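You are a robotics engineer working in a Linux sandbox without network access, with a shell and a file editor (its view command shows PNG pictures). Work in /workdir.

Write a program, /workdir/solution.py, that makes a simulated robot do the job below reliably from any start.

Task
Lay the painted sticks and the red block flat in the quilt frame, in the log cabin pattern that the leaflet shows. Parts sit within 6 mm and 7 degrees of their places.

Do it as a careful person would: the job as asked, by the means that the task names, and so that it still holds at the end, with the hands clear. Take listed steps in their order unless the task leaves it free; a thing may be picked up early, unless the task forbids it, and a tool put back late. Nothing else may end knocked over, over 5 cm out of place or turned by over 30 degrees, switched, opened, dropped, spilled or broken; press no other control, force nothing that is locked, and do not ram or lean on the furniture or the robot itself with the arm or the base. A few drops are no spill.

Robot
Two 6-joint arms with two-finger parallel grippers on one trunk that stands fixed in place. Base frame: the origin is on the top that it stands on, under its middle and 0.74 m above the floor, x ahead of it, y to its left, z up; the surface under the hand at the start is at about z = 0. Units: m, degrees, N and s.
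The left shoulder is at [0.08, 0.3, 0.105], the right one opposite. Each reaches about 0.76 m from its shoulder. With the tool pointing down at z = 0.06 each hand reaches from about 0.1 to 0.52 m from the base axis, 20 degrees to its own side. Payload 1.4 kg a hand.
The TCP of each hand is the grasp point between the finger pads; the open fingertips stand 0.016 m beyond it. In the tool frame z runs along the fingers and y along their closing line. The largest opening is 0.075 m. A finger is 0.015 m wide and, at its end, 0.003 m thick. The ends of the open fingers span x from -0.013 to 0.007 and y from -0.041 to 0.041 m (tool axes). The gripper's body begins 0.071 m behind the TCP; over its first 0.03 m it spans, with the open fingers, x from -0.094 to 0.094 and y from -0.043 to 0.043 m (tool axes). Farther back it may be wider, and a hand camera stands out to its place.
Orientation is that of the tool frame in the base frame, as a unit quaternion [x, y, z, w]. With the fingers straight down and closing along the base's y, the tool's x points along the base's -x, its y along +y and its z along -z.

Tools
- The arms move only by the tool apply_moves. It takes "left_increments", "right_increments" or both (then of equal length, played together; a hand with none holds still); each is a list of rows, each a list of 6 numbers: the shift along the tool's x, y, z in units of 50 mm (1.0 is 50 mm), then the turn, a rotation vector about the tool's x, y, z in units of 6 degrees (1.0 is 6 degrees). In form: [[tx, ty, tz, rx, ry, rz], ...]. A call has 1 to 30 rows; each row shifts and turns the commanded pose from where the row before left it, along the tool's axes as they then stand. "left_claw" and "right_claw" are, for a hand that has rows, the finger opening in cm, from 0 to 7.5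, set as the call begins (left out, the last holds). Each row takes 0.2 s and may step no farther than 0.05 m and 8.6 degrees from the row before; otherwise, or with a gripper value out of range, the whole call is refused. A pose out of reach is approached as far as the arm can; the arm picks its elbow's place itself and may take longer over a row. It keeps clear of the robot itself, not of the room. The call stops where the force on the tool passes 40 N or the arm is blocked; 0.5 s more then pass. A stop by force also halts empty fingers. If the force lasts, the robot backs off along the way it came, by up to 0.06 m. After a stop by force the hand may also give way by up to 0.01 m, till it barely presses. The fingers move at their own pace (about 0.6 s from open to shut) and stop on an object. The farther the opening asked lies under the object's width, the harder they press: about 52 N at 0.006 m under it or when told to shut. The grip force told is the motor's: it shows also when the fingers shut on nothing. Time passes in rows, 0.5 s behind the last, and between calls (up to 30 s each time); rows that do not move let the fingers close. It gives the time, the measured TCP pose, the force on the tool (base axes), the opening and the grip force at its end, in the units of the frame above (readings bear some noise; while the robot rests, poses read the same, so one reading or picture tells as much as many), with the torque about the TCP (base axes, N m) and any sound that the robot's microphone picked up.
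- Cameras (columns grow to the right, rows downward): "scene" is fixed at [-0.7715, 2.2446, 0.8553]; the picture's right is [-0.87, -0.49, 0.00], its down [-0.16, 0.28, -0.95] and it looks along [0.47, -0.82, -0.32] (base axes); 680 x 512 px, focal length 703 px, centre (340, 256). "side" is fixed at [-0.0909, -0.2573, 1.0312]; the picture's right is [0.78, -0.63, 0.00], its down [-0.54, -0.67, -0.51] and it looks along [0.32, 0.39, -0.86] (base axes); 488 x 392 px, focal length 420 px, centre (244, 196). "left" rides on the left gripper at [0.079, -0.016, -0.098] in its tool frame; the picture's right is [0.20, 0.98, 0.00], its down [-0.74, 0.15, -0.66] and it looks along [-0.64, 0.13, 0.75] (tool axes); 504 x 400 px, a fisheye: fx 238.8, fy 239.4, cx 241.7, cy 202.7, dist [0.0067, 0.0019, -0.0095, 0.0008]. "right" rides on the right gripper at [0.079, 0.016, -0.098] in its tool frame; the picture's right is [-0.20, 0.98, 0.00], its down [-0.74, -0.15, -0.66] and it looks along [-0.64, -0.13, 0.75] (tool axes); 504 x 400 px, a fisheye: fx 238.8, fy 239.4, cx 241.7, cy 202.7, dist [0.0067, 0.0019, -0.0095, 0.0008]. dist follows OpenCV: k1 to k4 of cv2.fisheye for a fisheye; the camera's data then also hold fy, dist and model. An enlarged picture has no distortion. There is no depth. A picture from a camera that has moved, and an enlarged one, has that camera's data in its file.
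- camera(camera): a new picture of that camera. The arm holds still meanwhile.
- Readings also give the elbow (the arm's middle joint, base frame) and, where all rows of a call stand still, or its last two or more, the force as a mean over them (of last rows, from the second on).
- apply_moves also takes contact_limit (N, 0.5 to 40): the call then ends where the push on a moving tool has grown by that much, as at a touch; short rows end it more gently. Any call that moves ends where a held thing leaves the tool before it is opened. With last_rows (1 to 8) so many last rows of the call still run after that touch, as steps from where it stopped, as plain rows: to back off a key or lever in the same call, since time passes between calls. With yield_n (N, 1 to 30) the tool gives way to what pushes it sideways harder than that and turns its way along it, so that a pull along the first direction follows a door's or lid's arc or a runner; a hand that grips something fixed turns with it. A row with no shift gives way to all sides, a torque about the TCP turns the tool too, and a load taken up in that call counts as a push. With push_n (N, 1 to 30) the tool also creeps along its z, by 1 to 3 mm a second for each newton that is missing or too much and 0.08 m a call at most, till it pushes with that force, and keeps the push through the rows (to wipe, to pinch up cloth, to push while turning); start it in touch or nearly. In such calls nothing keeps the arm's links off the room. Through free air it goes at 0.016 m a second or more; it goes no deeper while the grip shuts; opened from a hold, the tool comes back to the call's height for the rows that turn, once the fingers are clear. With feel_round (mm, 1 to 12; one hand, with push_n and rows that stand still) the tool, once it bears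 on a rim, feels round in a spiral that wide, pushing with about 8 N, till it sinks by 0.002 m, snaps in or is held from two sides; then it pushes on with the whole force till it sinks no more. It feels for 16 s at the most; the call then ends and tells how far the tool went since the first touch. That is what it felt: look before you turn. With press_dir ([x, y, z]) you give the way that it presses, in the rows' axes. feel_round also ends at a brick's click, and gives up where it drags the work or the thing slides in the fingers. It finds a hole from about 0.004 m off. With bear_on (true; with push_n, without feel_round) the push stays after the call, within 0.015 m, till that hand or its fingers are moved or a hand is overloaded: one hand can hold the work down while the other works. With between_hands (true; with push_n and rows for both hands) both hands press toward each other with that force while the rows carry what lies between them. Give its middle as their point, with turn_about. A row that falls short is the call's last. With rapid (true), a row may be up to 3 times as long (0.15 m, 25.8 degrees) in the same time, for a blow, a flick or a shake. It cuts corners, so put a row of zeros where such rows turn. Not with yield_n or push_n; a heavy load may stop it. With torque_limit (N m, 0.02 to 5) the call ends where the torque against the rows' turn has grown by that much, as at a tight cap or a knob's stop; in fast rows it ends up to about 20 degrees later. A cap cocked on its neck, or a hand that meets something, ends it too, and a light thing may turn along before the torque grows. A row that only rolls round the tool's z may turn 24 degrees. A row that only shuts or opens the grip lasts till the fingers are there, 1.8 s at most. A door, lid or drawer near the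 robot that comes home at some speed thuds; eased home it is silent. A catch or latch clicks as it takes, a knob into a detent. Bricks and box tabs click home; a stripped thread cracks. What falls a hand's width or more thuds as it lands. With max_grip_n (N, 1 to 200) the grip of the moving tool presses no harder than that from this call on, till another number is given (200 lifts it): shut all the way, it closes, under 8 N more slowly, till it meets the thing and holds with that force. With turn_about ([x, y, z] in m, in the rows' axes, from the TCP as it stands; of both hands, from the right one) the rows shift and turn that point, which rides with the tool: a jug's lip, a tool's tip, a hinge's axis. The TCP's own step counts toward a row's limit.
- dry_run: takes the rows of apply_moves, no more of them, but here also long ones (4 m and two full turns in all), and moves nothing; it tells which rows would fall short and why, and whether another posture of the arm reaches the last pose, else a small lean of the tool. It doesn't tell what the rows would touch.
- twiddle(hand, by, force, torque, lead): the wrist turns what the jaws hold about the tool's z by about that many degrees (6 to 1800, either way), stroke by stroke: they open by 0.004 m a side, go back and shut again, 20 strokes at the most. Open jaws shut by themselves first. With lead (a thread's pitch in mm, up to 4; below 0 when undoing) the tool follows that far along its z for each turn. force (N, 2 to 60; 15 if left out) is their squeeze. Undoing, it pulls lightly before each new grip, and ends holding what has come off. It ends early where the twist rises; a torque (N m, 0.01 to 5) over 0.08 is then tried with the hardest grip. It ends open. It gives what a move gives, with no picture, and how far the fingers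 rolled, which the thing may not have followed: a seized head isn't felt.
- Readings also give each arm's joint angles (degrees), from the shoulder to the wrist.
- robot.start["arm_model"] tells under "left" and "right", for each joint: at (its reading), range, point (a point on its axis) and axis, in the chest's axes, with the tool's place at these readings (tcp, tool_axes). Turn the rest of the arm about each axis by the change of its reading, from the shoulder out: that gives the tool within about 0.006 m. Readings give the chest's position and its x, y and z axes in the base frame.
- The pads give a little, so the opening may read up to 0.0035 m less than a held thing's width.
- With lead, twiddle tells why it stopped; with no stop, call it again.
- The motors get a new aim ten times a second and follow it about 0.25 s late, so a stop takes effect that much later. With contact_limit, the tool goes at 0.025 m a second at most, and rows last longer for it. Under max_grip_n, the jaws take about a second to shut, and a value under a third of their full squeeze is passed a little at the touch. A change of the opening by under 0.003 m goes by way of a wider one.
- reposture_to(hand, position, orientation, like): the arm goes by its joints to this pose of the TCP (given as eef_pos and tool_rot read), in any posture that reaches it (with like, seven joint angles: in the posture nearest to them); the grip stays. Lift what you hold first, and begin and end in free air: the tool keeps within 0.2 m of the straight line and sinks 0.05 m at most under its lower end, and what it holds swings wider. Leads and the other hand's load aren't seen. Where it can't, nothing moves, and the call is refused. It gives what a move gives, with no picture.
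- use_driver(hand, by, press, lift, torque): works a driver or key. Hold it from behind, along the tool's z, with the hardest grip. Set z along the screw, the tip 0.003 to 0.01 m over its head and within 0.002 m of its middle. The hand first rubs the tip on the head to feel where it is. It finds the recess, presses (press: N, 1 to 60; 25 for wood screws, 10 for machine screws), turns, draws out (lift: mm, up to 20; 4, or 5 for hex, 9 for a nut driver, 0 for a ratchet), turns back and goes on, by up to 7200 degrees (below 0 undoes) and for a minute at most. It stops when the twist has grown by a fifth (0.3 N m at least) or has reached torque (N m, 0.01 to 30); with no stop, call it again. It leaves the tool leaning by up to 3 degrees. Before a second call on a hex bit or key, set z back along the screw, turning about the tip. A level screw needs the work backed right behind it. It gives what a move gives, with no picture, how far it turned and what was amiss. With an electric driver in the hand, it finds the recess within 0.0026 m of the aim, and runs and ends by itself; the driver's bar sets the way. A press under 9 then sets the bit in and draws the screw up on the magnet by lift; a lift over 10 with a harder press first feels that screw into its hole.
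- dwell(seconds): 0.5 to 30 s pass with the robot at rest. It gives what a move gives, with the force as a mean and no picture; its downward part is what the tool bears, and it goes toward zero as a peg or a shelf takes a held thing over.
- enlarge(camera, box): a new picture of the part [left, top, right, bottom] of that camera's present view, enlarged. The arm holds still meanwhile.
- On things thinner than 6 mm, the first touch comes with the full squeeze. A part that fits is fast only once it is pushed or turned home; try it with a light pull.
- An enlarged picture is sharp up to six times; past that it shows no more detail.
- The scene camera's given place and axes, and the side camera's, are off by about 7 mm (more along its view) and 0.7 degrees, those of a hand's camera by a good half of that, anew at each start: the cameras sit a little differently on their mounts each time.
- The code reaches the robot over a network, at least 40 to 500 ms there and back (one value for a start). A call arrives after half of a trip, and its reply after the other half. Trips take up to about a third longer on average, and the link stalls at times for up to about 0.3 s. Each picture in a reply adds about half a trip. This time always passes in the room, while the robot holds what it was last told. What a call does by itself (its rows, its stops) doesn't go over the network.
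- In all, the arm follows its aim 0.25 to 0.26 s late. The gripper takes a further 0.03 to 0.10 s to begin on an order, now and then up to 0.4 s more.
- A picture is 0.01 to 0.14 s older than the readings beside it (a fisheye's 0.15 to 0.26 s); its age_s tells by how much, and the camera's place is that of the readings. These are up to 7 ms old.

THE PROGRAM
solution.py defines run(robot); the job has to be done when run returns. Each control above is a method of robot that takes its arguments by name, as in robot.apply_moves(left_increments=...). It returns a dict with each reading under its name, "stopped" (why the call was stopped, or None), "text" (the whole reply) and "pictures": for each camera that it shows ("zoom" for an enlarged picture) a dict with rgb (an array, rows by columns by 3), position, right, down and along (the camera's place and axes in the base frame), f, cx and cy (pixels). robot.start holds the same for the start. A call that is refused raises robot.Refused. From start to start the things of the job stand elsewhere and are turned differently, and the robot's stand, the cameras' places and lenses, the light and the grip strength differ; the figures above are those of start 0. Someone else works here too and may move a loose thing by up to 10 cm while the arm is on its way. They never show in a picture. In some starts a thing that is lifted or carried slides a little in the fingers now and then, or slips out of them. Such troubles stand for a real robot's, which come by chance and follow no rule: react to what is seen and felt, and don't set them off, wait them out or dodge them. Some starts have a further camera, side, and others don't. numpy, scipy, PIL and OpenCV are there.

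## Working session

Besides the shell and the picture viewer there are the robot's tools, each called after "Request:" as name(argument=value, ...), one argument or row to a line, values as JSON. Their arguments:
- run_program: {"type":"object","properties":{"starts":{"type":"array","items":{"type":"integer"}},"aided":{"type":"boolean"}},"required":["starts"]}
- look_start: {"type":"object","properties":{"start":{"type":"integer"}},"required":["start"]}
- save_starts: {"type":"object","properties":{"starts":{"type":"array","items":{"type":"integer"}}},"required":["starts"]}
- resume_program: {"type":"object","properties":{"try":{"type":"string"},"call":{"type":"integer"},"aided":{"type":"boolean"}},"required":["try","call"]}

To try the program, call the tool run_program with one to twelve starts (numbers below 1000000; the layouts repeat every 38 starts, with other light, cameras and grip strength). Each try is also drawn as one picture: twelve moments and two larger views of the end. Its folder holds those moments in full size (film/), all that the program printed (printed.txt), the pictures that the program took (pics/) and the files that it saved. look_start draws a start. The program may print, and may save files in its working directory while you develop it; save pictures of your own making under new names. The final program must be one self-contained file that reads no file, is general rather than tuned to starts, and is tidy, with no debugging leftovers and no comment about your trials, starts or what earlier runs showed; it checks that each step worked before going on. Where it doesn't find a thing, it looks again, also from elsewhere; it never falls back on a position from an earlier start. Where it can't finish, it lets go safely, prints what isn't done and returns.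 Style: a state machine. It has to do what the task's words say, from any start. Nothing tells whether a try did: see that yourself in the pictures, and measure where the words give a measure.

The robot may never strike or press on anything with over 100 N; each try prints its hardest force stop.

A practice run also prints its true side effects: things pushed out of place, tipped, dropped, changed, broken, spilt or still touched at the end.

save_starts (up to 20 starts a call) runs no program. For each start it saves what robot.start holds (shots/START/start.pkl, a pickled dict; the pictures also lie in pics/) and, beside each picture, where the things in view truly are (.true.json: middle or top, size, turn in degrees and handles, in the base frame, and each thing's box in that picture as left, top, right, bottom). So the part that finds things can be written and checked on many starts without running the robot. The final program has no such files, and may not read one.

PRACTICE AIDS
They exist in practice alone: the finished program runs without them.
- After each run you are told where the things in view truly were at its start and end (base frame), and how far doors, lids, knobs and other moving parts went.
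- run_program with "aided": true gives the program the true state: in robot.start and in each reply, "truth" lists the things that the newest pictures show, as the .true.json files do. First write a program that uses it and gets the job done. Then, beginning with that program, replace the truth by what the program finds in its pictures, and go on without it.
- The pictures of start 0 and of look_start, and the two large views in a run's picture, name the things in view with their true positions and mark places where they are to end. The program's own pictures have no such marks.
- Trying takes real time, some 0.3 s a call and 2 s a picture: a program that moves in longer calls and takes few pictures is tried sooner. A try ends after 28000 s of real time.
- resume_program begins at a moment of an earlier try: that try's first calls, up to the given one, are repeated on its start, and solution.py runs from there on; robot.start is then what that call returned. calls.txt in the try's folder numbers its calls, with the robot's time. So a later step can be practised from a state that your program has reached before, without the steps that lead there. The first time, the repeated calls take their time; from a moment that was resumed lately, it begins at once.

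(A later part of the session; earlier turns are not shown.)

```bash
cd /workdir; cat src/p40_vision.py src/p50_calibration.py
```

```text
# --------------------------------------------------------------------------- vision

def tone(colours):
    """Hue and brightness in a space where paints lie about one unit of noise wide."""
    lifted = np.asarray(colours, np.float32) + 0.06
    total = lifted.sum(-1)
    return np.stack([20 * (lifted[..., 0] - lifted[..., 2]) / total,
                     50 * lifted[..., 1] / total, 3.2 * np.log(total)], -1)


SWELL = 0.4
TONES = {paint: tone(colour) for paint, colour in PAINTS.items()}


def likeness(tones, outline):
    """How much tones look like an outline's paint; a silhouette takes in its shaded sides."""
    gaps = tones - TONES[outline.paint]
    if outline.depth:
        gaps[..., 2] -= np.clip(gaps[..., 2], -1.8, 0.3)
        gaps[..., :2] *= 0.8
    return np.exp(-0.5 * (gaps ** 2).sum(-1))


def sample(image, pixels):
    """Values between the pixels; NaN outside the picture."""
    return cv2.remap(image, pixels.astype(np.float32), None, cv2.INTER_LINEAR,
                     borderMode=cv2.BORDER_CONSTANT, borderValue=(np.nan,) * 4)


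def blocked(points, eye, solids):
    """Which points one of the boxes hides from the eye."""
    if not solids:
        return np.zeros(len(points), bool)
    poses, halves = (np.array(column)[:, None] for column in zip(*solids))
    start = (points - poses[..., :3, 3]) @ poses[:, 0, :3, :3]
    way = (eye - points) @ poses[:, 0, :3, :3] + 1e-9
    near, far = (-halves - start) / way, (halves - start) / way
    enter, leave = np.minimum(near, far).max(-1), np.maximum(near, far).min(-1)
    return ((np.maximum(enter, 0) < leave) & (enter < 1)).any(0)


class Lens:
    """A hand camera's fisheye."""

    def __init__(self, data):
        self.focal = np.array([data["f"], data.get("fy", data["f"])])
        self.centre = np.array([data["cx"], data["cy"]]) - 0.5
        self.bend = np.r_[np.array(data["dist"])[::-1], 1.0]
        rows, columns = data["rgb"].shape[:2]
        self.all_rays = self.rays(np.stack(np.meshgrid(np.arange(columns), np.arange(rows)), -1))

    def project(self, points):
        radius = np.hypot(points[..., 0], points[..., 1]) + 1e-12
        angle = np.minimum(np.arctan2(radius, points[..., 2]), 1.5)
        scale = angle * np.polyval(self.bend, angle ** 2) / radius
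        return points[..., :2] * scale[..., None] * self.focal + self.centre

    def rays(self, pixels):
        flat = (pixels - self.centre) / self.focal
        angle = radius = np.linalg.norm(flat, axis=-1, keepdims=True) + 1e-12
        for _ in range(4):
            angle = radius / np.polyval(self.bend, angle ** 2)
        return np.concatenate([flat * np.sin(angle) / radius, np.cos(angle)], -1)


@dataclass
class Fit:
    """Where a thing appears to be, and how well the picture bears that out."""

    pose: np.ndarray
    weight: np.ndarray
    pull: np.ndarray
    visible: np.ndarray
    support: np.ndarray
    least_share: float
    strain: float

    def good(self, sides=3, share=0.7):
        found = (self.visible > 0.25) & (self.support > 0.5 * self.visible)
        return (np.any(found.reshape(-1, 4).sum(1) >= sides) and self.strain < 5
                and self.support.sum() >= share * self.visible.sum())

    def firm(self, share):
        """Whether edges were found both along and across the thing that fix its place on the table."""
        level = self.weight[np.ix_([0, 1, 5], [0, 1, 5])] * np.outer(*[(0.3 * MM, 0.3 * MM, 0.2 * DEG)] * 2)
        return np.linalg.eigvalsh(level).min() > 0.7 and self.strain < 5 and self.least_share > share


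class Picture:
    """A hand camera's picture in the table's light, with the gripper blanked out."""

    def __init__(self, rgb, lens, camera, hidden):
        self.lens, self.camera = lens, camera
        colours = cv2.GaussianBlur(rgb.astype(np.float32), (0, 0), 0.5)
        colours[hidden] = np.nan
        self.colours = colours / self.table_grey(colours)
        self.tones = tone(self.colours)
        self.labels = None

    def table_grey(self, colours):
        spots = colours[::5, ::5].reshape(-1, 3)
        rays = self.lens.all_rays[::5, ::5].reshape(-1, 3) @ self.camera[:3, :3].T
        level = spots.mean(1)
        grey = (rays[:, 2] < -0.25) & (level > 60) & (np.ptp(spots, axis=1) < 0.16 * level)
        grey &= 2 * spots[:, 1] < 1.045 * (spots[:, 0] + spots[:, 2])
        return np.median(spots[grey], 0) if grey.sum() > 40 else np.full(3, 140, np.float32)

    def project(self, points):
        return self.lens.project((points - self.camera[:3, 3]) @ self.camera[:3, :3])

    def blobs(self, paint, height):
        """Borders of the patches of one paint, laid on the level plane at this height."""
        if self.labels is None:
            gaps = [((self.tones - known) ** 2).sum(-1) for known in TONES.values()]
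            self.labels = np.where(np.min(gaps, 0) < 6, np.argmin(gaps, 0), -1)
        mask = (self.labels == list(TONES).index(paint)).astype(np.uint8)
        mask = cv2.morphologyEx(mask, cv2.MORPH_OPEN, np.ones((3, 3)))
        for contour in cv2.findContours(mask, cv2.RETR_EXTERNAL, cv2.CHAIN_APPROX_NONE)[0]:
            rays = self.lens.all_rays[contour[:, 0, 1], contour[:, 0, 0]] @ self.camera[:3, :3].T
            rays = rays[rays[:, 2] < -0.2]
            if len(rays) >= 20:
                yield self.camera[:2, 3] + rays[:, :2] * (height - self.camera[2, 3]) / rays[:, 2:]

    def agreement(self, thing, poses, margin):
        """For each pose, how well the paints lie just inside the outlines and not outside."""
        total = 0.0
        for outline in thing.outlines:
            points = outline.seen_from((inv(poses) @ self.camera)[:, :3, 3])[:, ::2]
            inside, outside = (
                likeness(sample(self.tones, self.project(carry(poses, points + step * outline.normals[::2]))), outline)
                for step in (-margin, margin))
            total = total + np.nan_to_num(inside - outside - 0.1).mean(-1)
        return total / len(thing.outlines)

    def guesses(self, thing, height, margin):
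        """Poses that set one of the thing's outlines into a corner of a patch of its paint."""
        turns = turn(2, np.arange(0, thing.period - 1e-6, 4 * DEG))
        for outline in [each for each in thing.outlines if each.centred]:
            for blob in self.blobs(outline.paint, height + outline.z):
                local = blob @ turns[:, :2, :2]
                low, high = local.min(1) + outline.half, local.max(1) - outline.half
                fitting = np.flatnonzero((high - low > -0.6 * outline.half).all(1))
                if len(fitting) and np.ptp(local, axis=1).max() < 8 * outline.half.max():
                    xs, ys = np.stack([low, (low + high) / 2, high])[:, fitting].transpose(2, 0, 1)
                    poses = (turns[fitting] @ shift(xs[:, None], ys[None], height)).reshape(-1, 4, 4)
                    scores = self.agreement(thing, poses, margin)
                    yield scores.max(), poses[scores.argmax()]

    def edges(self, outline, pose, radius):
        """Offsets in pixels from the outline's points to the edges found, with their slopes."""
        local = outline.seen_from((inv(pose) @ self.camera)[:3, 3])
        points = carry(pose, local)
        pixels = self.project(points)
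        slopes = np.stack([self.project(points + 1e-5 * axis) - pixels for axis in pose[:3, :3].T], -1) / 1e-5
        along = np.einsum("nij,nj->ni", slopes, np.cross(outline.normals, (0, 0, 1)))
        across = along[:, ::-1] * (1, -1) / (np.linalg.norm(along, axis=1, keepdims=True) + 1e-9)
        slopes = np.einsum("ni,nij->nj", across, slopes)
        outward = np.sign((slopes * outline.normals).sum(1))[:, None]
        step = 1.0 if radius > 3 else 0.5
        steps = np.arange(-radius - 4 * step, radius + 4.5 * step, step)
        line = pixels[:, None] + steps[:, None] * (across * outward)[:, None]
        like = likeness(sample(self.tones, line), outline)
        inside, outside = (like[:, :-8] + like[:, 1:-7]) / 2, (like[:, 8:] + like[:, 7:-1]) / 2
        if radius > 3:
            score = (like[:, 2:-6] + inside - like[:, 6:-2] - outside) / 2
            least = 0.12
        else:
            colours = sample(self.colours, line)
            score = np.linalg.norm(colours[:, 5:-3] - colours[:, 3:-5], axis=-1) * (inside > 0.03)
            least = 0.05
        steps, rows = steps[4:-4], np.arange(len(points))
        visible = np.isfinite(inside + outside)[:, len(steps) // 2]
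        best = np.nan_to_num(score * (1 - 0.3 * (steps / radius) ** 2)).argmax(1).clip(1, len(steps) - 2)
        before, peak, after = (score[rows, best + k] for k in (-1, 0, 1))
        part = 0.5 * (before - after) / np.minimum(before - 2 * peak + after, -1e-6)
        offsets = np.where((peak > least) & (np.abs(part) < 1), steps[best] + step * part, np.nan)
        slopes = slopes * outward
        return offsets, np.hstack([slopes, np.cross(local, slopes)]), visible

    def fit(self, thing, guess, spread, reach, solids=()):
        """Draw the outlines onto the picture's edges, from a guess with this spread (6 values)."""
        prior = np.diag(1 / np.r_[spread, SWELL] ** 2)
        sides = np.concatenate([line.sides + 4 * k for k, line in enumerate(thing.outlines)])
        normals = np.vstack([line.normals for line in thing.outlines])
        play = np.concatenate([np.full(len(line.sides), 0 if line.centred else 0.8 * MM) for line in thing.outlines])
        radii = [round(reach * 0.65 ** k) for k in (0, 0, 1, 2, 3, 4, 5) if reach * 0.65 ** k > 3.5]
        pose = guess
        for radius in radii + [3, 2, 2]:
            found = [self.edges(outline, pose, radius) for outline in thing.outlines]
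            offsets, slopes, visible = (np.concatenate(column) for column in zip(*found))
            if radius > 2:
                eye = self.camera[:3, 3]
                points = np.vstack([line.seen_from((inv(pose) @ self.camera)[:3, 3]) for line in thing.outlines])
                inner, outer = (carry(pose, points + step * normals + (0, 0, 3 * MM)) for step in (-1.5 * MM, 1.5 * MM))
                own = thing.solids(pose) if len(thing.boxes) > 1 else []
                hidden = blocked(inner, eye, [*solids, *own]) | blocked(outer, eye, solids)
            visible &= ~hidden
            used = visible & np.isfinite(offsets)
            # Blur makes a thing look a little fatter or thinner all round; that is a seventh unknown.
            offsets, slopes = offsets[used], np.c_[slopes[used], np.ones(used.sum())]
            drift, change = np.r_[to_vector(inv(guess) @ pose), 0], np.zeros(7)
            scale = radius / 4 if radius > 2 else 0.35
            noise = scale ** 2 * (1 + 0.1 * np.bincount(sides[used])[sides[used]])
            for wide in (3, 2, 1.5, 1, 1):
                trust = 1 / (1 + ((offsets - slopes @ change) / (wide * scale)) ** 2) / noise
                weight = slopes.T @ (slopes * trust[:, None])
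                change = np.linalg.solve(weight + prior, slopes.T @ (trust * offsets) - prior @ drift)
            pose = pose @ from_vector(change[:6])
        misses = offsets - slopes @ change
        count = np.bincount(sides)
        weight = weight[:6, :6] - np.outer(weight[6, :6], weight[6, :6]) / (weight + prior)[6, 6]
        backed = np.abs(misses) < np.maximum(1, play[used] * np.linalg.norm(slopes[:, :3], axis=1))
        across = (np.abs(normals[:, 1]) > 0.5).astype(int)
        return Fit(pose, weight, (slopes.T @ (trust * misses))[:6], np.bincount(sides, visible) / count,
                   np.bincount(sides[used], backed, len(count)) / count,
                   (np.bincount(across[used], backed, 2) / (np.bincount(across, visible) + 1)).min(),
                   np.abs((drift + change)[:6] / spread)[2:5].max())


def find_leaflet(shots):
    """The stand whose slanted face shows two rows of coloured panels within a plain margin."""
    up, across = grid([0.012, 0.03, 0.07, 0.112, 0.128, 0.144, 0.158, 0.19, 0.23, 0.243, 0.28, 0.34],
                      np.outer([-1, 1], [0.05, 0.14, 0.178, 0.189, 0.199, 0.21, 0.25]).ravel())
    printed = (np.abs(across) < 0.195) & ((np.abs(up - 0.07) < 0.05) | (np.abs(up - 0.195) < 0.045))
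    points = carry(LEAFLET_SLANT, np.c_[up, across, 0 * up])
    views = []
    for shot in shots:
        picture = shot.picture()
        coloured = np.minimum(np.linalg.norm(picture.tones[..., :2] - TONES["grey"][:2], axis=-1), 1)
        views.append((picture.lens, inv(picture.camera), cv2.blur(coloured, (3, 3))))
    best, spans = np.array([0.55, 0.0, 0.0]), np.array([0.15, 0.6, 12 * DEG])
    for counts in [(9, 31, 3), (7, 7, 7), (7, 7, 5)]:
        places = best + np.stack(grid(*[np.linspace(-1, 1, count) for count in counts]), -1) * spans
        total, count = 0.0, 0.1
        for lens, to_camera, coloured in views:
            seen = sample(coloured, lens.project(carry(to_camera @ flat_pose(*places.T), points)))
            total, count = total + np.nan_to_num(seen), count + np.isfinite(seen)
        scores = (total / count) @ np.where(printed, 1 / printed.sum(), -1 / (~printed).sum())
        best, spans = places[scores.argmax()], 2 * spans / (np.array(counts) - 1)
    return make_leaflet(flat_pose(*best)) if scores.max() > 0.25 else None


def find_trays(shots):
    """The large green rectangles in a view from above that is pieced together from the pictures."""
    cell, corner = 3 * MM, np.array([0.0, -1.0])
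    places = corner + cell * np.stack(np.meshgrid(np.arange(250), np.arange(667)), -1)
    points = np.dstack([places, np.full(places.shape[:2], TRAY_TOP - 3 * MM)])
    votes = np.zeros(places.shape[:2])
    for shot in shots:
        picture = shot.picture()
        warmth, green, _ = np.moveaxis(sample(picture.tones, picture.project(points)) - TONES["grey"], -1, 0)
        weight = picture.camera[2, 3] ** 4 / ((points - picture.camera[:3, 3]) ** 2).sum(-1) ** 4
        plain = (np.abs(warmth) < 1.2) & (np.abs(green) < 2.2)
        votes += np.where(plain, weight * np.clip(green - 0.6, -0.5, 0.5), 0)
    mask = cv2.morphologyEx((votes > 0).astype(np.uint8), cv2.MORPH_OPEN, np.ones((3, 3)))
    trays = []
    for contour in cv2.findContours(mask, cv2.RETR_EXTERNAL, cv2.CHAIN_APPROX_NONE)[0]:
        centre, size, angle = cv2.minAreaRect(contour)
        if min(size) * cell > 0.15:
            trays.append(make_tray(flat_pose(*corner + cell * np.array(centre), angle * DEG), cell * (np.array(size) / 2 - 1)))
    return trays


# --------------------------------------------------------------------------- calibration

# One finger in tool axes, from its inner face outward, and the housing behind both.
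FINGER = MM * np.array([(7, 0, 16), (-5, 0, 16), (7, 3, 16), (-5, 3, 16), (10, 7, -13), (-30, 7, -13),
                        (14, 22, -52), (-30, 22, -52), (14, 0, -66), (-30, 0, -66), (14, 22, -66)])
HOUSING = MM * np.stack(grid((-20, 24), (-52, 0, 52), (-60, -150)), -1)
FINGER_APEX = MM * np.array([5.3, 1.7, 13.2])


def both_fingers(points, opening):
    return (points + (0, opening / 2, 0)) * np.array([[(1, -1, 1)], [(1, 1, 1)]])


@dataclass
class Shot:
    """A picture with the arm's readings, each joint's last direction, the finger opening,
    and the boxes of the robot that may hide things."""

    model: "ArmModel"
    rgb: np.ndarray
    readings: np.ndarray
    trend: np.ndarray
    opening: float
    screens: list

    def picture(self):
        model = self.model
        camera = model.tool(self.readings, self.trend) @ model.mount()
        return Picture(self.rgb, model.lens, camera, model.blind_spot(self.opening))


class ArmModel:
    """Where an arm's tool and camera truly are, given its motors' readings."""

    ZEROS, MOUNT, SAG, PLAY, STAND = np.split(np.arange(29), [6, 12, 18, 24])
    USUAL = np.r_[np.zeros(12), DEG * np.array([0, 0.04, 0.04, 0.3, 0.45, 0]),
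                  DEG * np.array([0.14, 0.04, 0.03, 0.03, 0.06, 0.14]), 0, 0, -3.5 * MM, 0, -0.85 * DEG]
    SPREAD = np.r_[DEG * np.array([0.7, 0.6, 1.2, 2.2, 2.2, 2.4]), [2.5 * MM] * 3, [0.3 * DEG] * 3,
                   DEG * np.array([0.01, 0.05, 0.2, 0.2, 0.3, 0.01]), [0.07 * DEG] * 6,
                   MM * np.array([7, 3, 2.5]), [0.25 * DEG] * 2]

    def __init__(self, start, hand):
        data = start["pictures"][hand]
        self.kinematics, self.lens = Kinematics(start, hand), Lens(data)
        camera = make_pose(data["position"], np.c_[data["right"], data["down"], data["along"]])
        self.given_mount = inv(self.kinematics.forward(self.kinematics.read(start, hand))) @ camera
        self.errors = self.USUAL.copy()
        self.fingertips = None
        rows, columns = data["rgb"].shape[:2]
        self.size = rows, columns
        self.border = self.lens.all_rays[..., 2] < np.cos(61 * DEG)

    def stand(self, errors):
        ahead, left, lift, roll, pitch = np.moveaxis(errors[..., self.STAND], -1, 0)
        x, y = self.kinematics.base
        return shift(x + ahead, y + left, lift) @ turn(0, roll) @ turn(1, pitch) @ shift(-x, -y)

    def slack(self, joints, trend, errors):
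        return (errors[..., self.ZEROS] + errors[..., self.SAG] * self.kinematics.load(joints)
                - errors[..., self.PLAY] * trend)

    def tool(self, readings, trend=0.0, errors=None):
        errors = self.errors if errors is None else errors
        return self.stand(errors) @ self.kinematics.forward(readings + self.slack(readings, trend, errors))

    def mount(self, errors=None):
        return self.given_mount @ from_vector((self.errors if errors is None else errors)[..., self.MOUNT])

    def readings_for(self, pose):
        """The readings at which the tool truly has this pose."""
        joints = self.kinematics.inverse(inv(self.stand(self.errors)) @ pose)
        return joints - self.slack(joints - self.errors[self.ZEROS], 0.0, self.errors)

    def blind_spot(self, opening):
        """The pixels that the gripper may cover, and those outside the lens's circle."""
        mask = np.zeros(self.size, np.uint8)
        for points in (*both_fingers(FINGER, opening), HOUSING):
            pixels = self.lens.project(carry(inv(self.mount()), points))
            cv2.fillConvexPoly(mask, cv2.convexHull(np.round(pixels).astype(np.int32)), 1)
        margin = 7 if self.fingertips else 21
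        return (cv2.dilate(mask, np.ones((margin, margin))) > 0) | self.border

    def tip_pixels(self, opening, errors):
        return self.lens.project(carry(inv(self.mount(errors)), both_fingers(FINGER_APEX, opening)[:, 0]))

    def find_fingertips(self, shots):
        """The open fingers are what stays dark in all pictures; note where their tips show."""
        grey = np.percentile([shot.rgb.mean(2) / np.median(shot.rgb) for shot in shots], 70, axis=0)
        offsets = np.stack(np.meshgrid(*[np.arange(-26, 26, 0.25)] * 2), -1)
        opening, tips = shots[-1].opening, []
        for expected in self.tip_pixels(opening, self.errors):
            patch = sample(grey.astype(np.float32), expected + offsets)
            dark = patch < (patch.min() + np.median(patch[:40])) / 2
            _, labels, stats, _ = cv2.connectedComponentsWithStats(dark.astype(np.uint8))
            finger = offsets[labels == 1 + stats[1:, cv2.CC_STAT_AREA].argmax()]
            tips.append(expected + finger[finger[:, 1] < finger[:, 1].min() + 1].mean(0))
        self.fingertips = opening, np.array(tips)


class Sighting:
    """A flat-lying thing as one shot shows it, with the weight that each direction deserves."""

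    NOISE = np.diag(np.r_[[0.3 * MM] * 3, [0.07 * DEG] * 3] ** 2)
    VAGUE = np.diag(np.r_[[30 * MM] * 3, [15 * DEG] * 3] ** -2.0)

    def __init__(self, thing, shot, picture, fit, height, score):
        self.thing, self.shot, self.pose, self.height = thing, shot, fit.pose, height
        self.range = np.linalg.norm(fit.pose[:3, 3] - picture.camera[:3, 3])
        self.score, self.merit = score, score / self.range ** 2
        self.seen = inv(picture.camera) @ fit.pose
        covariance = np.linalg.inv(fit.weight + self.VAGUE)
        self.bias = covariance @ fit.pull
        lever = np.eye(6)
        lever[:3, 3:] = np.cross(np.eye(3), inv(self.seen)[:3, 3])
        self.root = np.linalg.cholesky(np.linalg.inv(covariance + lever @ self.NOISE @ lever.T)).T


def calibrate(models, sightings):
    """Solve the arms' errors: things lie flat, and mostly stay put from one sighting to the next."""
    size, count = len(ArmModel.USUAL), len(sightings)
    first = size * len(models)
    heights = np.array([each.height for each in sightings])
    seen, bias, root = (np.array([getattr(each, key) for each in sightings]) for key in ("seen", "bias", "root"))
    poses = np.array([each.shot.model.tool(each.shot.readings, each.shot.trend) @ each.shot.model.mount()
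                      for each in sightings]) @ seen
    places = np.c_[poses[:, :2, 3], yaw_of(poses)]
    links, last = [], {}
    for index, each in enumerate(sightings):
        if each.thing in last:
            links.append((last[each.thing], index))
        last[each.thing] = index
    nudges = 1e-5 * np.eye(size + 4, size + 3, -1)[:, None]
    for tolerance in (300, 100, 30, 15, 8, 5, 4, 4):
        normal, gradient = np.zeros((first + 3 * count,) * 2), np.zeros(first + 3 * count)

        def add(columns, slope, miss, limit=np.inf):
            trust = 1 / (1 + miss @ miss / limit ** 2) ** 2
            normal[np.ix_(columns, columns)] += trust * slope.T @ slope + 1e-3 * np.eye(len(columns))
            gradient[columns] += trust * slope.T @ miss

        for number, model in enumerate(models):
            own = number * size + np.arange(size)
            errors = model.errors + nudges[..., :size]
            add(own, np.diag(1 / model.SPREAD), (model.errors - model.USUAL) / model.SPREAD)
            if model.fingertips:
                opening, tips = model.fingertips
                misses = (model.tip_pixels(opening, errors[:size + 1, 0]) - tips).reshape(-1, 4) / 0.5
                add(own, (misses[1:] - misses[0]).T / 1e-5, misses[0])
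            mine = [index for index, each in enumerate(sightings) if each.shot.model is model]
            if not mine:
                continue
            readings, trends = (np.array([getattr(sightings[index].shot, key) for index in mine])
                                for key in ("readings", "trend"))
            cameras = model.tool(readings, trends, errors) @ model.mount(errors)
            flat = flat_pose(*np.moveaxis(places[mine] + nudges[..., size:], -1, 0), heights[mine])
            misses = np.einsum("nij,pnj->npi", root[mine], to_vector(inv(cameras @ seen[mine]) @ flat) - bias[mine])
            for index, miss in zip(mine, misses):
                add(np.r_[own, first + 3 * index + np.arange(3)], (miss[1:] - miss[0]).T / 1e-5, miss[0], 2 * tolerance)
        for before, after in links:
            scale = 1 / np.array([0.3 * MM, 0.3 * MM, 0.2 * DEG])
            moved = places[after] - places[before]
            moved[2] = wrap(moved[2], sightings[after].thing.period)
            add(first + np.add.outer([3 * before, 3 * after], np.arange(3)).ravel(),
                np.hstack([np.diag(-scale), np.diag(scale)]), moved * scale, tolerance)
        change = -np.linalg.solve(normal, gradient)
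        for model, errors in zip(models, change[:first].reshape(-1, size)):
            model.errors = model.errors + errors
        places += change[first:].reshape(-1, 3)
    for each, place in zip(sightings, places):
        each.pose = flat_pose(*place, each.height)
```

```bash
cd /workdir; cat src/p60_arm.py src/p70_world.py src/p75_scout.py
```

```text
# --------------------------------------------------------------------------- arm control

OPEN, SHUT = 75 * MM, 0.0
TIP = 16 * MM


class Trouble(Exception):
    """A step did not go as planned."""


class NoWay(Trouble):
    """An arm could not get to where it was sent, but touched nothing."""


def subdivide(corners, count):
    """The polyline through the corners, with this many steps to each leg."""
    steps = np.linspace(0, len(corners) - 1, (len(corners) - 1) * count + 1)
    return np.stack([np.interp(steps, np.arange(len(corners)), column) for column in corners.T], -1)


class Arm:
    """One arm: where it is, what it holds, and how it is moved."""

    # How far friction keeps each joint behind its command, going down and going up; and more for each N m.
    LAG = DEG * np.array([(-0.27, -0.28, -0.61, -0.44, -0.45, -0.39), (0.24, 0.3, 0.47, 0.4, 0.45, 0.37)])
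    LOAD_LAG = DEG * np.outer((-0.07, 0.047), np.eye(6)[1])
    ROW_UNITS = np.r_[[50 * MM] * 3, [6 * DEG] * 3]

    def __init__(self, robot, hand):
        self.robot, self.hand = robot, hand
        self.model = ArmModel(robot.start, hand)
        self.kinematics = self.model.kinematics
        self.trend = np.zeros(6)
        self.held = self.hold = None
        self.note(robot.start)
        self.aim = self.rest = self.readings

    @property
    def tool(self):
        return self.model.tool(self.readings, self.trend)

    def note(self, reply):
        self.readings = self.kinematics.read(reply, self.hand)
        self.opening = reply[f"{self.hand}_finger_gap"]

    def lag(self, readings):
        return self.LAG + self.LOAD_LAG * np.abs(self.kinematics.load(readings))

    def anchor(self):
        """Make the commanded pose the one that the arm has now."""
        self.aim = self.readings
        pose = self.kinematics.forward(self.aim)
        with contextlib.suppress(self.robot.Refused):
            self.note(self.robot.reposture_to(hand=self.hand, position=pose[:3, 3].tolist(),
                                              orientation=Rotation.from_matrix(pose[:3, :3]).as_quat().tolist()))

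    def resync(self):
        """In free air, anchor the arm if it rests farther from its aim than friction accounts for."""
        lead = self.aim - self.readings
        if np.abs(lead - np.clip(lead, *self.lag(self.readings))).max() > 0.9 * DEG:
            self.anchor()

    def steps(self, path):
        poses = self.kinematics.forward(path)
        return to_vector(inv(poses[:-1]) @ poses[1:])

    def rows(self, aims):
        return {f"{self.hand}_increments": (self.steps(np.vstack([self.aim, aims])) / self.ROW_UNITS).tolist()}

    def send(self, aims, opening=None):
        claw = {} if opening is None else {f"{self.hand}_claw": 100 * float(opening)}
        reply = self.robot.apply_moves(**self.rows(aims), **claw)
        self.note(reply)
        self.aim = self.readings if reply["stopped"] else aims[-1]
        if reply["stopped"]:
            raise Trouble(f"the {self.hand} arm was stopped: {reply['stopped']}")
        if self.held and self.opening < 2 * self.held.half[1] - 6 * MM:
            raise Trouble("it is no longer in the fingers")
        if "out of reach" in reply["text"] and np.abs(self.aim - self.readings).max() > 2 * DEG:
            self.anchor()
            raise NoWay(f"the {self.hand} arm fell short of its mark")

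    def follow(self, waypoints, opening=None, speed=0.17):
        """Go through these joint readings, easing in and out and leading each joint by its lag."""
        path = subdivide(np.vstack([self.readings, waypoints]), 16)
        if not np.isfinite(path).all():
            raise NoWay(f"a pose is out of the {self.hand} arm's reach")
        steps = self.steps(path)
        effort = np.max([np.linalg.norm(steps[:, :3], axis=1) / (0.2 * speed),
                         np.linalg.norm(steps[:, 3:], axis=1) / (5.4 * DEG),
                         np.abs(np.diff(path, axis=0)).max(1) / (8 * DEG)], 0)
        count = int(effort.sum()) + 4
        pace = np.minimum(np.minimum(np.arange(1, count + 1) / 2, np.arange(count - 0.5, 0, -1) / 3), 1)
        marks = effort.sum() * np.r_[0, np.cumsum(pace) / pace.sum(), 1]
        path = np.stack([np.interp(marks, np.r_[0, np.cumsum(effort)], column) for column in path.T], -1)
        (down, up), pull, aims = self.lag(path[-1]), np.zeros(6), []
        for change, readings in zip(np.diff(path, axis=0), path[1:]):
            pull = np.clip(pull + change / (0.6 * DEG), -1, 1)
            self.trend = np.clip(self.trend + change / (0.15 * DEG), -1, 1)
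            aims.append(readings + np.where(pull > 0, up, -down) * pull)
        for first in range(0, len(aims), 30):
            self.send(np.array(aims[first:first + 30]), None if first else opening)

    def go(self, poses, speed=0.05):
        """Take the tool through these poses; gives what it misses the last by, in base axes."""
        poses = np.reshape(poses, (-1, 4, 4))
        self.follow(self.model.readings_for(poses), speed=speed)
        return self.tool[:3, 3] - poses[-1, :3, 3]

    def settle(self, pose, within=1.8 * MM, speed=0.1):
        """Bring the tool to a pose, with further goes if the first is not exact; gives the last miss."""
        for _ in range(3):
            miss = self.go(pose, speed=speed)
            if np.linalg.norm(miss) < within:
                break
        return miss

    def set_fingers(self, opening):
        self.send(np.tile(self.aim, (2, 1)), opening)

    def allows(self, waypoints):
        """Whether the robot's own guard against touching itself lets the arm go this way."""
        path = subdivide(np.vstack([self.aim, waypoints]), 30 // len(waypoints))
        return "would fall short" not in self.robot.dry_run(**self.rows(path[1:]))["text"]

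    def look(self, screens):
        rgb = self.robot.camera(camera=self.hand)["pictures"][self.hand]["rgb"]
        return Shot(self.model, rgb, self.readings, self.trend, self.opening, screens + self.link_solids(self.readings)[:1])

    def raised(self, readings, height):
        """The same posture, swung up at the shoulder by about this height."""
        reach = np.linalg.norm(self.kinematics.forward(readings)[..., :2, 3] - self.kinematics.base, axis=-1)
        return readings - np.multiply.outer(height / np.maximum(reach, 0.2), np.eye(6)[1])

    def tucked(self, readings):
        """A posture with the same azimuth and roll that holds the hand high and near the base."""
        pose = shift(*self.kinematics.base) @ shift(0.26, 0, 0.13) @ turn(1, -8 * DEG) @ DOWN
        return np.r_[readings[0], self.kinematics.inverse(pose)[1:5], readings[5]]

    def stand_solids(self):
        place = shift(*self.kinematics.base)
        return [(place, MM * np.array([36, 100, 6])), (place, MM * np.array([36, 38, 140]))]

    def link_solids(self, readings):
        """Boxes round the upper arm, the forearm, the wrist and the hand."""
        frames = self.kinematics.frames(readings)
        links = [(frame @ shift(z=length / 2), np.array([0.04, 0.045, length / 2 + 0.04]))
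                 for frame, length in zip(frames, self.kinematics.links)]
        return links + [(frames[-1] @ shift(z=-0.09), np.array([0.1, 0.05, 0.11]))]


# --------------------------------------------------------------------------- the table

# Points on a finger's skin (from its inner face outward) and on the gripper's body and camera.
FINGER_SKIN = MM * np.array([(x, y, z) for z, back, front, thick in [
    (16, -5, 7, 3), (11, -9, 7.5, 3.7), (6, -14, 8, 4.4), (-2, -21, 9, 5.5), (-13, -30, 10, 7),
    (-32, -30, 12, 14), (-52, -30, 14, 22)] for x in np.linspace(back, front, 4) for y in (0, thick)])
HAND_SKIN = MM * np.vstack([np.stack(grid(*axes), -1) for axes in [
    (np.linspace(-94, 20, 5), (-45, -22, 0, 22, 45), [-71]), ((-94, -37, 20), (-45, 45), (-110, -150)),
    ((68, 100), (-40, -20, 0, 20, 40), [-85]), ([100], (-40, 0, 40), [-130])]])
FAR = 30 * MM
# The foot of the robot's trunk, and the mast that leans back from it.
TRUNK = [(turn(2, k * np.pi / 3), MM * np.array([54, 31, 100])) for k in range(3)] + [
    (shift(-0.012, 0, 0.1) @ turn(1, -18 * DEG) @ shift(z=0.3), np.array([0.03, 0.03, 0.3]))]


def distances(points, solids, far=FAR):
    """Each point's distance from the nearest box, negative inside, and no more than far."""
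    flat = points.reshape(-1, 3)
    nearest = np.full(len(flat), far)
    low, high = flat.min(0), flat.max(0)
    columns = flat.T.copy()
    for pose, half in solids:
        centre, extent = pose[:3, 3], np.abs(pose[:3, :3]) @ half + far
        if np.all(centre + extent > low) and np.all(centre - extent < high):
            near = np.flatnonzero(np.abs(columns[1] - centre[1]) < extent[1])
            for axis in (2, 0):
                near = near[np.abs(columns[axis, near] - centre[axis]) < extent[axis]]
            beyond = np.abs((flat[near] - centre) @ pose[:3, :3]) - half
            gap = np.linalg.norm(np.maximum(beyond, 0), axis=1) + np.minimum(beyond.max(1), 0)
            nearest[near] = np.minimum(nearest[near], gap)
    return nearest.reshape(points.shape[:-1])


def spine(part, count=9):
    """Points along the middle of a part; it reaches part.half[1] beyond them."""
    return np.outer(np.linspace(-1, 1, count), (part.half[0] - part.half[1] / 2, 0, 0))


class World:
    """What is known of the table: the things on it and the room that the hands have."""

    def __init__(self, arms):
        self.arms, self.frame, self.parts = arms, make_frame(), make_parts()
        self.trays, self.leaflet, self.laid, self.frame_home = [], None, [], None
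        tools = np.array([arm.tool[:3, 3] for arm in arms])
        self.start_area = np.array([tools.min(0), tools.max(0)]) + [(-0.11,), (0.11,)]

    def loose(self):
        return [part for part in self.parts if part not in self.laid]

    def things(self):
        return [thing for thing in (self.frame, self.leaflet, *self.trays, *self.loose())
                if thing and thing.pose is not None]

    def set_laid(self, parts):
        pose, self.laid, self.frame = self.frame.pose, parts, make_frame(parts)
        self.frame.pose = pose

    def offset(self, part, pose):
        """A pose's shift and turn from the part's slot, in the slot's axes."""
        offset = inv(self.frame.pose @ part.slot) @ pose
        return to_vector(offset @ turn(2, wrap(yaw_of(offset), part.period) - yaw_of(offset)))

    def in_lane(self, part, pose):
        """Whether the part is the next one, and lies so that pushing and pressing will get it home."""
        along, gap, height, _, _, yaw = self.offset(part, pose)
        return (part is self.loose()[0] and abs(along) < 4 * MM and abs(yaw) < 12 * DEG and height < 14 * MM
                and -4 * MM < gap < self.leeway(part) + 4 * MM)

    def leeway(self, part):
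        """How far from its wall a part can lie, with all parts before it in their slots."""
        ring, side = divmod(self.parts.index(part), 4)
        return 0.0 if part.is_block else (9 - 2 * ring - side // 2) * SECTION

    def floor(self, points):
        """The height that a part rests on at these points."""
        height = np.zeros(points.shape[:-1])
        for thing, level in [(tray, TRAY_FLOOR) for tray in self.trays] + [(self.frame, FRAME_FLOOR)]:
            if thing.pose is not None:
                height = np.where(thing.covers(points), level, height)
        return height

    def thing_solids(self, *ignored):
        return [solid for thing in self.things() if thing not in ignored for solid in thing.solids()]

    def robot_solids(self, arm, margin=0.0):
        """The robot's trunk and stands, and its other arm where that rests while this one works."""
        other, = (each for each in self.arms if each is not arm)
        links = [(pose, half + margin) for pose, half in other.link_solids(other.rest)]
        return TRUNK + arm.stand_solids() + other.stand_solids() + links

    def solids(self, arm, *ignored):
        """Everything that the arm could touch."""
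        return self.thing_solids(arm.held, *ignored) + self.robot_solids(arm, 25 * MM)

    def borders(self, points):
        """How far points lie within the area that is known to be open: that round the things."""
        corners = np.vstack([self.start_area] + [
            carry(pose, box_corners(half)) + (0, side, 0) for thing in self.things()
            for pose, half in thing.solids() for side in (-0.14, 0.14)])
        ahead = self.leaflet.pose[0, 3] + 0.2 if self.leaflet else self.start_area[1, 0]
        return np.min([points[..., 2], ahead - points[..., 0], points[..., 1] - corners[:, 1].min(),
                       corners[:, 1].max() - points[..., 1]], 0)

    def clearance(self, arm, readings, opening, *ignored):
        """The least gap between the arm and its surroundings, for each set of joint readings."""
        tools = arm.model.tool(readings)
        openings = np.broadcast_to(opening, len(readings))[:, None, None]
        fingers = (FINGER_SKIN + openings * (0, 0.5, 0))[:, None] * np.array([[(1, -1, 1)], [(1, 1, 1)]])
        _, elbow, forearm, wrist, _ = (frame[:, None, :3, 3] for frame in arm.kinematics.frames(readings))
        links = np.hstack([elbow + np.linspace(0, 1, 5)[:, None] * (forearm - elbow), wrist])
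        bulges = np.vstack([np.eye(3), -np.eye(3)]) * 0.04
        groups = [(carry(tools, fingers.reshape(len(tools), -1, 3)), 0.0), (carry(tools, HAND_SKIN), 5 * MM),
                  ((links[:, :, None] + bulges).reshape(len(tools), -1, 3), 5 * MM)]
        points = np.hstack([group for group, _ in groups])
        margins = np.concatenate([np.full(group.shape[1], margin) for group, margin in groups])
        gaps = np.minimum(distances(points, self.solids(arm, *ignored)), self.borders(points)) - margins
        lowest = points[np.arange(len(points)), points[..., 2].argmin(1)]
        return np.minimum(gaps.min(1), lowest[:, 2] - self.floor(lowest))

    def room(self, arm, readings, opening):
        """The clearance, counting what the arm holds as well."""
        gaps = self.clearance(arm, readings, opening)
        if arm.held:
            load = carry(arm.model.tool(readings) @ arm.hold, spine(arm.held))
            around = np.minimum(distances(load, self.solids(arm), FAR + arm.held.half[1]), self.borders(load))
            gaps = np.minimum(gaps, around.min(1) - arm.held.half[1])
        return gaps

    def route(self, arm, goal, opening):
        """Waypoints to the goal that keep the arm and its load clear of everything."""
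        start, tight = arm.readings, []
        detours = [[[], [arm.raised(end, 0.05)], [arm.raised(end, 0.04), arm.tucked(end)],
                    [arm.raised(end, 0.015), arm.tucked(end)],
                    [arm.raised(end, 0.03), arm.tucked(end), arm.tucked(end * (0.6, 1, 1, 1, 1, 0))]]
                   for end in (start, goal)]
        for first, last in sorted(itertools.product(range(5), repeat=2), key=sum):
            waypoints = np.array(detours[0][first] + detours[1][last][::-1] + [goal])
            path = subdivide(np.vstack([start, waypoints]), 14)
            gaps = self.room(arm, path, opening)
            tips = arm.model.tool(path)[:, :3, 3]
            ends = [gaps[k] - 2 * MM + 0.15 * np.linalg.norm(tips - tips[k], axis=1) for k in (0, -1)]
            lack = (np.min(ends + [np.full(len(path), 16 * MM)], 0) - gaps).max()
            if lack <= 0 and arm.allows(waypoints):
                return waypoints
            if 0 < lack < 12 * MM:
                tight.append((lack, waypoints))
        for _, waypoints in sorted(tight, key=lambda way: way[0]):
            if arm.allows(waypoints):
                return waypoints
        raise NoWay(f"the {arm.hand} arm has no free way")


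# --------------------------------------------------------------------------- finding things

def spread(x, y, z, roll, pitch, yaw):
    """How unsure a guess is, in mm and degrees."""
    return np.r_[MM * np.array([x, y, z]), DEG * np.array([roll, pitch, yaw])]


def squared(part, hold):
    """A part's pose in the tool, with y across the pads, once they have centred it and turned it flat."""
    if part.is_block and abs(hold[1, 0]) > abs(hold[1, 1]):
        hold = hold @ turn(2, np.pi / 2)
    side = hold[:3, 1] * np.sign(hold[1, 1])
    out = from_vector(np.r_[0, 0, 0, np.cross(side, (0, 1, 0))]) @ hold
    out[1, 3] = 0.0
    return out


class Scout:
    """Turns pictures into beliefs about where the things are."""

    def __init__(self, world):
        self.world = world

    def sight_frame(self, shot, picture, rough=False):
        """Search the whole picture for the frame."""
        frame = self.world.frame
        guesses = [guess for guess in picture.guesses(frame, 0.0, 6 * MM) if guess[0] > 0.05]
        for score, guess in sorted(guesses, key=lambda guess: -guess[0])[:2]:
            if np.linalg.norm(guess[:3, 3] - picture.camera[:3, 3]) < 0.55 and guess[0, 3] < 0.5:
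                doubt, reach = (spread(40, 40, 25, 4, 4, 8), 40) if rough else (spread(20, 20, 3, 0.8, 0.8, 5), 15)
                fit = picture.fit(frame, guess, doubt, reach, shot.screens + self.held_solids())
                if fit.firm(0.55) if self.world.laid else fit.good():
                    return Sighting(frame, shot, picture, fit, 0.0, score)

    def held_solids(self):
        return [solid for arm in self.world.arms if arm.held for solid in arm.held.solids(arm.tool @ arm.hold)]

    def place_frame(self, pose, heading=0.0):
        """Believe in this pose of the frame; while it is empty, any side may be taken for the first."""
        world = self.world
        world.frame.pose = pose @ turn(2, heading + wrap(yaw_of(pose) - heading, world.frame.period) - yaw_of(pose))
        if world.frame_home is None or np.abs(to_vector(inv(world.frame_home) @ world.frame.pose)[:2]).max() > 0.03:
            world.frame_home = world.frame.pose

    def track_frame(self, shot, picture):
        """Refresh the frame's pose; tells whether the picture shows it well enough."""
        world = self.world
        guess = flat_pose(*world.frame.pose[:2, 3], yaw_of(world.frame.pose))
        others = world.thing_solids(world.frame, *[arm.held for arm in world.arms]) + self.held_solids()
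        fit = picture.fit(world.frame, guess, spread(6, 6, 2, 0.5, 0.5, 3), 12, shot.screens + others)
        found = fit if fit.firm(0.62) else self.sight_frame(shot, picture) or fit.firm(0.45) and fit
        if found:
            self.place_frame(found.pose, yaw_of(guess))
        return bool(found)

    def sight_parts(self, shot, picture, parts):
        """Search the whole picture for parts that lie flat; a patch counts for one part only."""
        world, eye, found = self.world, picture.camera[:3, 3], []
        screens = shot.screens + world.thing_solids(*world.trays, *world.parts)
        for part in parts:
            for score, guess in picture.guesses(part, part.rest + TRAY_FLOOR / 2, 2.5 * MM):
                if score < 0.12 or np.linalg.norm(guess[:3, 3] - eye) > 0.6:
                    continue
                height = part.rest + world.floor(guess[:3, 3])
                guess[:3, 3] += (guess[:3, 3] - eye) * (height - guess[2, 3]) / (guess[2, 3] + part.rest - eye[2])
                guess[2, 3] = height
                fit = picture.fit(part, guess, spread(4, 4, 2.5, 0.6, 0.6, 4), 5, screens)
                if any(laid.covers(fit.pose[:3, 3], world.frame.pose @ laid.slot) for laid in world.laid):
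                    continue
                if fit.good(4, 0.8) or fit.good(3, 0.7) and world.in_lane(part, fit.pose):
                    score = picture.agreement(part, fit.pose[None], 2.5 * MM)[0] * fit.support.min()
                    found.append(Sighting(part, shot, picture, fit, height, max(score, 0.01)))
        return [each for each in found if not any(
            other.score > each.score and other.thing.paint == each.thing.paint
            and other.thing.covers(each.pose[:3, 3], other.pose) for other in found)]

    def believe(self, part):
        """Settle on the place that most of the part's sightings agree on; gives those sightings."""
        if not part.sightings:
            part.pose = None
            return []
        centres = np.array([each.pose[:3, 3] for each in part.sightings])
        agree = np.linalg.norm(centres[:, None] - centres, axis=-1) < 15 * MM
        votes = agree @ [each.merit for each in part.sightings]
        backers = list(itertools.compress(part.sightings, agree[votes.argmax()]))
        part.pose = max(backers, key=lambda each: each.merit).pose
        return backers

    def doubt(self, part):
        """Give up the place believed in."""
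        backers = self.believe(part)
        part.sightings = [each for each in part.sightings if each not in backers]
        self.believe(part)

    def scan(self, shot, picture):
        """Note all loose parts that the picture shows; what is seen from close by outweighs the past."""
        held = [arm.held for arm in self.world.arms]
        found = self.sight_parts(shot, picture, [part for part in self.world.loose() if part not in held])
        for sighting in found:
            for older in sighting.thing.sightings:
                older.merit *= 0.05 if sighting.range < 0.3 else 0.7
            sighting.thing.sightings.append(sighting)
            self.believe(sighting.thing)
        return [sighting.thing for sighting in found]

    def track_part(self, shot, picture, part, guess):
        """Look for the part close to a guess; tells whether it is there."""
        others = shot.screens + self.world.thing_solids(part)
        fit = picture.fit(part, guess, spread(3, 3, 2, 1, 1, 3), 7, others)
        found = fit.good(3, 0.7) or fit.good(2, 0.85) and part.paint in DARK_PAINTS
        if found:
            part.pose = fit.pose
        return found

    def track_hold(self, arm, picture):
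        """Refresh how the held part sits in the fingers; tells whether it shows there."""
        guess = arm.tool @ arm.hold
        fit = picture.fit(arm.held, guess, spread(3, 0.7, 0.7, 0.7, 0.6, 0.6), 6)
        if not fit.good(3, 0.85):
            slid = picture.fit(arm.held, guess, spread(10, 1, 2, 1, 6, 1), 20)
            if slid.good(3, 0.75) and slid.support.sum() > fit.support.sum() + 0.45:
                fit = slid
        if fit.good(2, 0.65):
            arm.hold = inv(arm.tool) @ fit.pose
        return fit.good(2, 0.65)

    def view_quality(self, arm, readings, points, opening):
        """How well the camera shows each point (columns) from each posture (rows), from 0 to 1."""
        model = arm.model
        cameras = model.tool(readings) @ model.mount()
        pixels = model.lens.project(carry(inv(cameras), points))
        covered = cv2.dilate(model.blind_spot(opening).astype(np.float32), np.ones((9, 9)), borderValue=1)
        rays = cameras[:, None, :3, 3] - points
        ranges = np.linalg.norm(rays, axis=-1)
        return (sample(covered, pixels) < 0.5) * np.minimum(0.25 / ranges, 1) * np.sqrt(np.abs(rays[..., 2]) / ranges)
```

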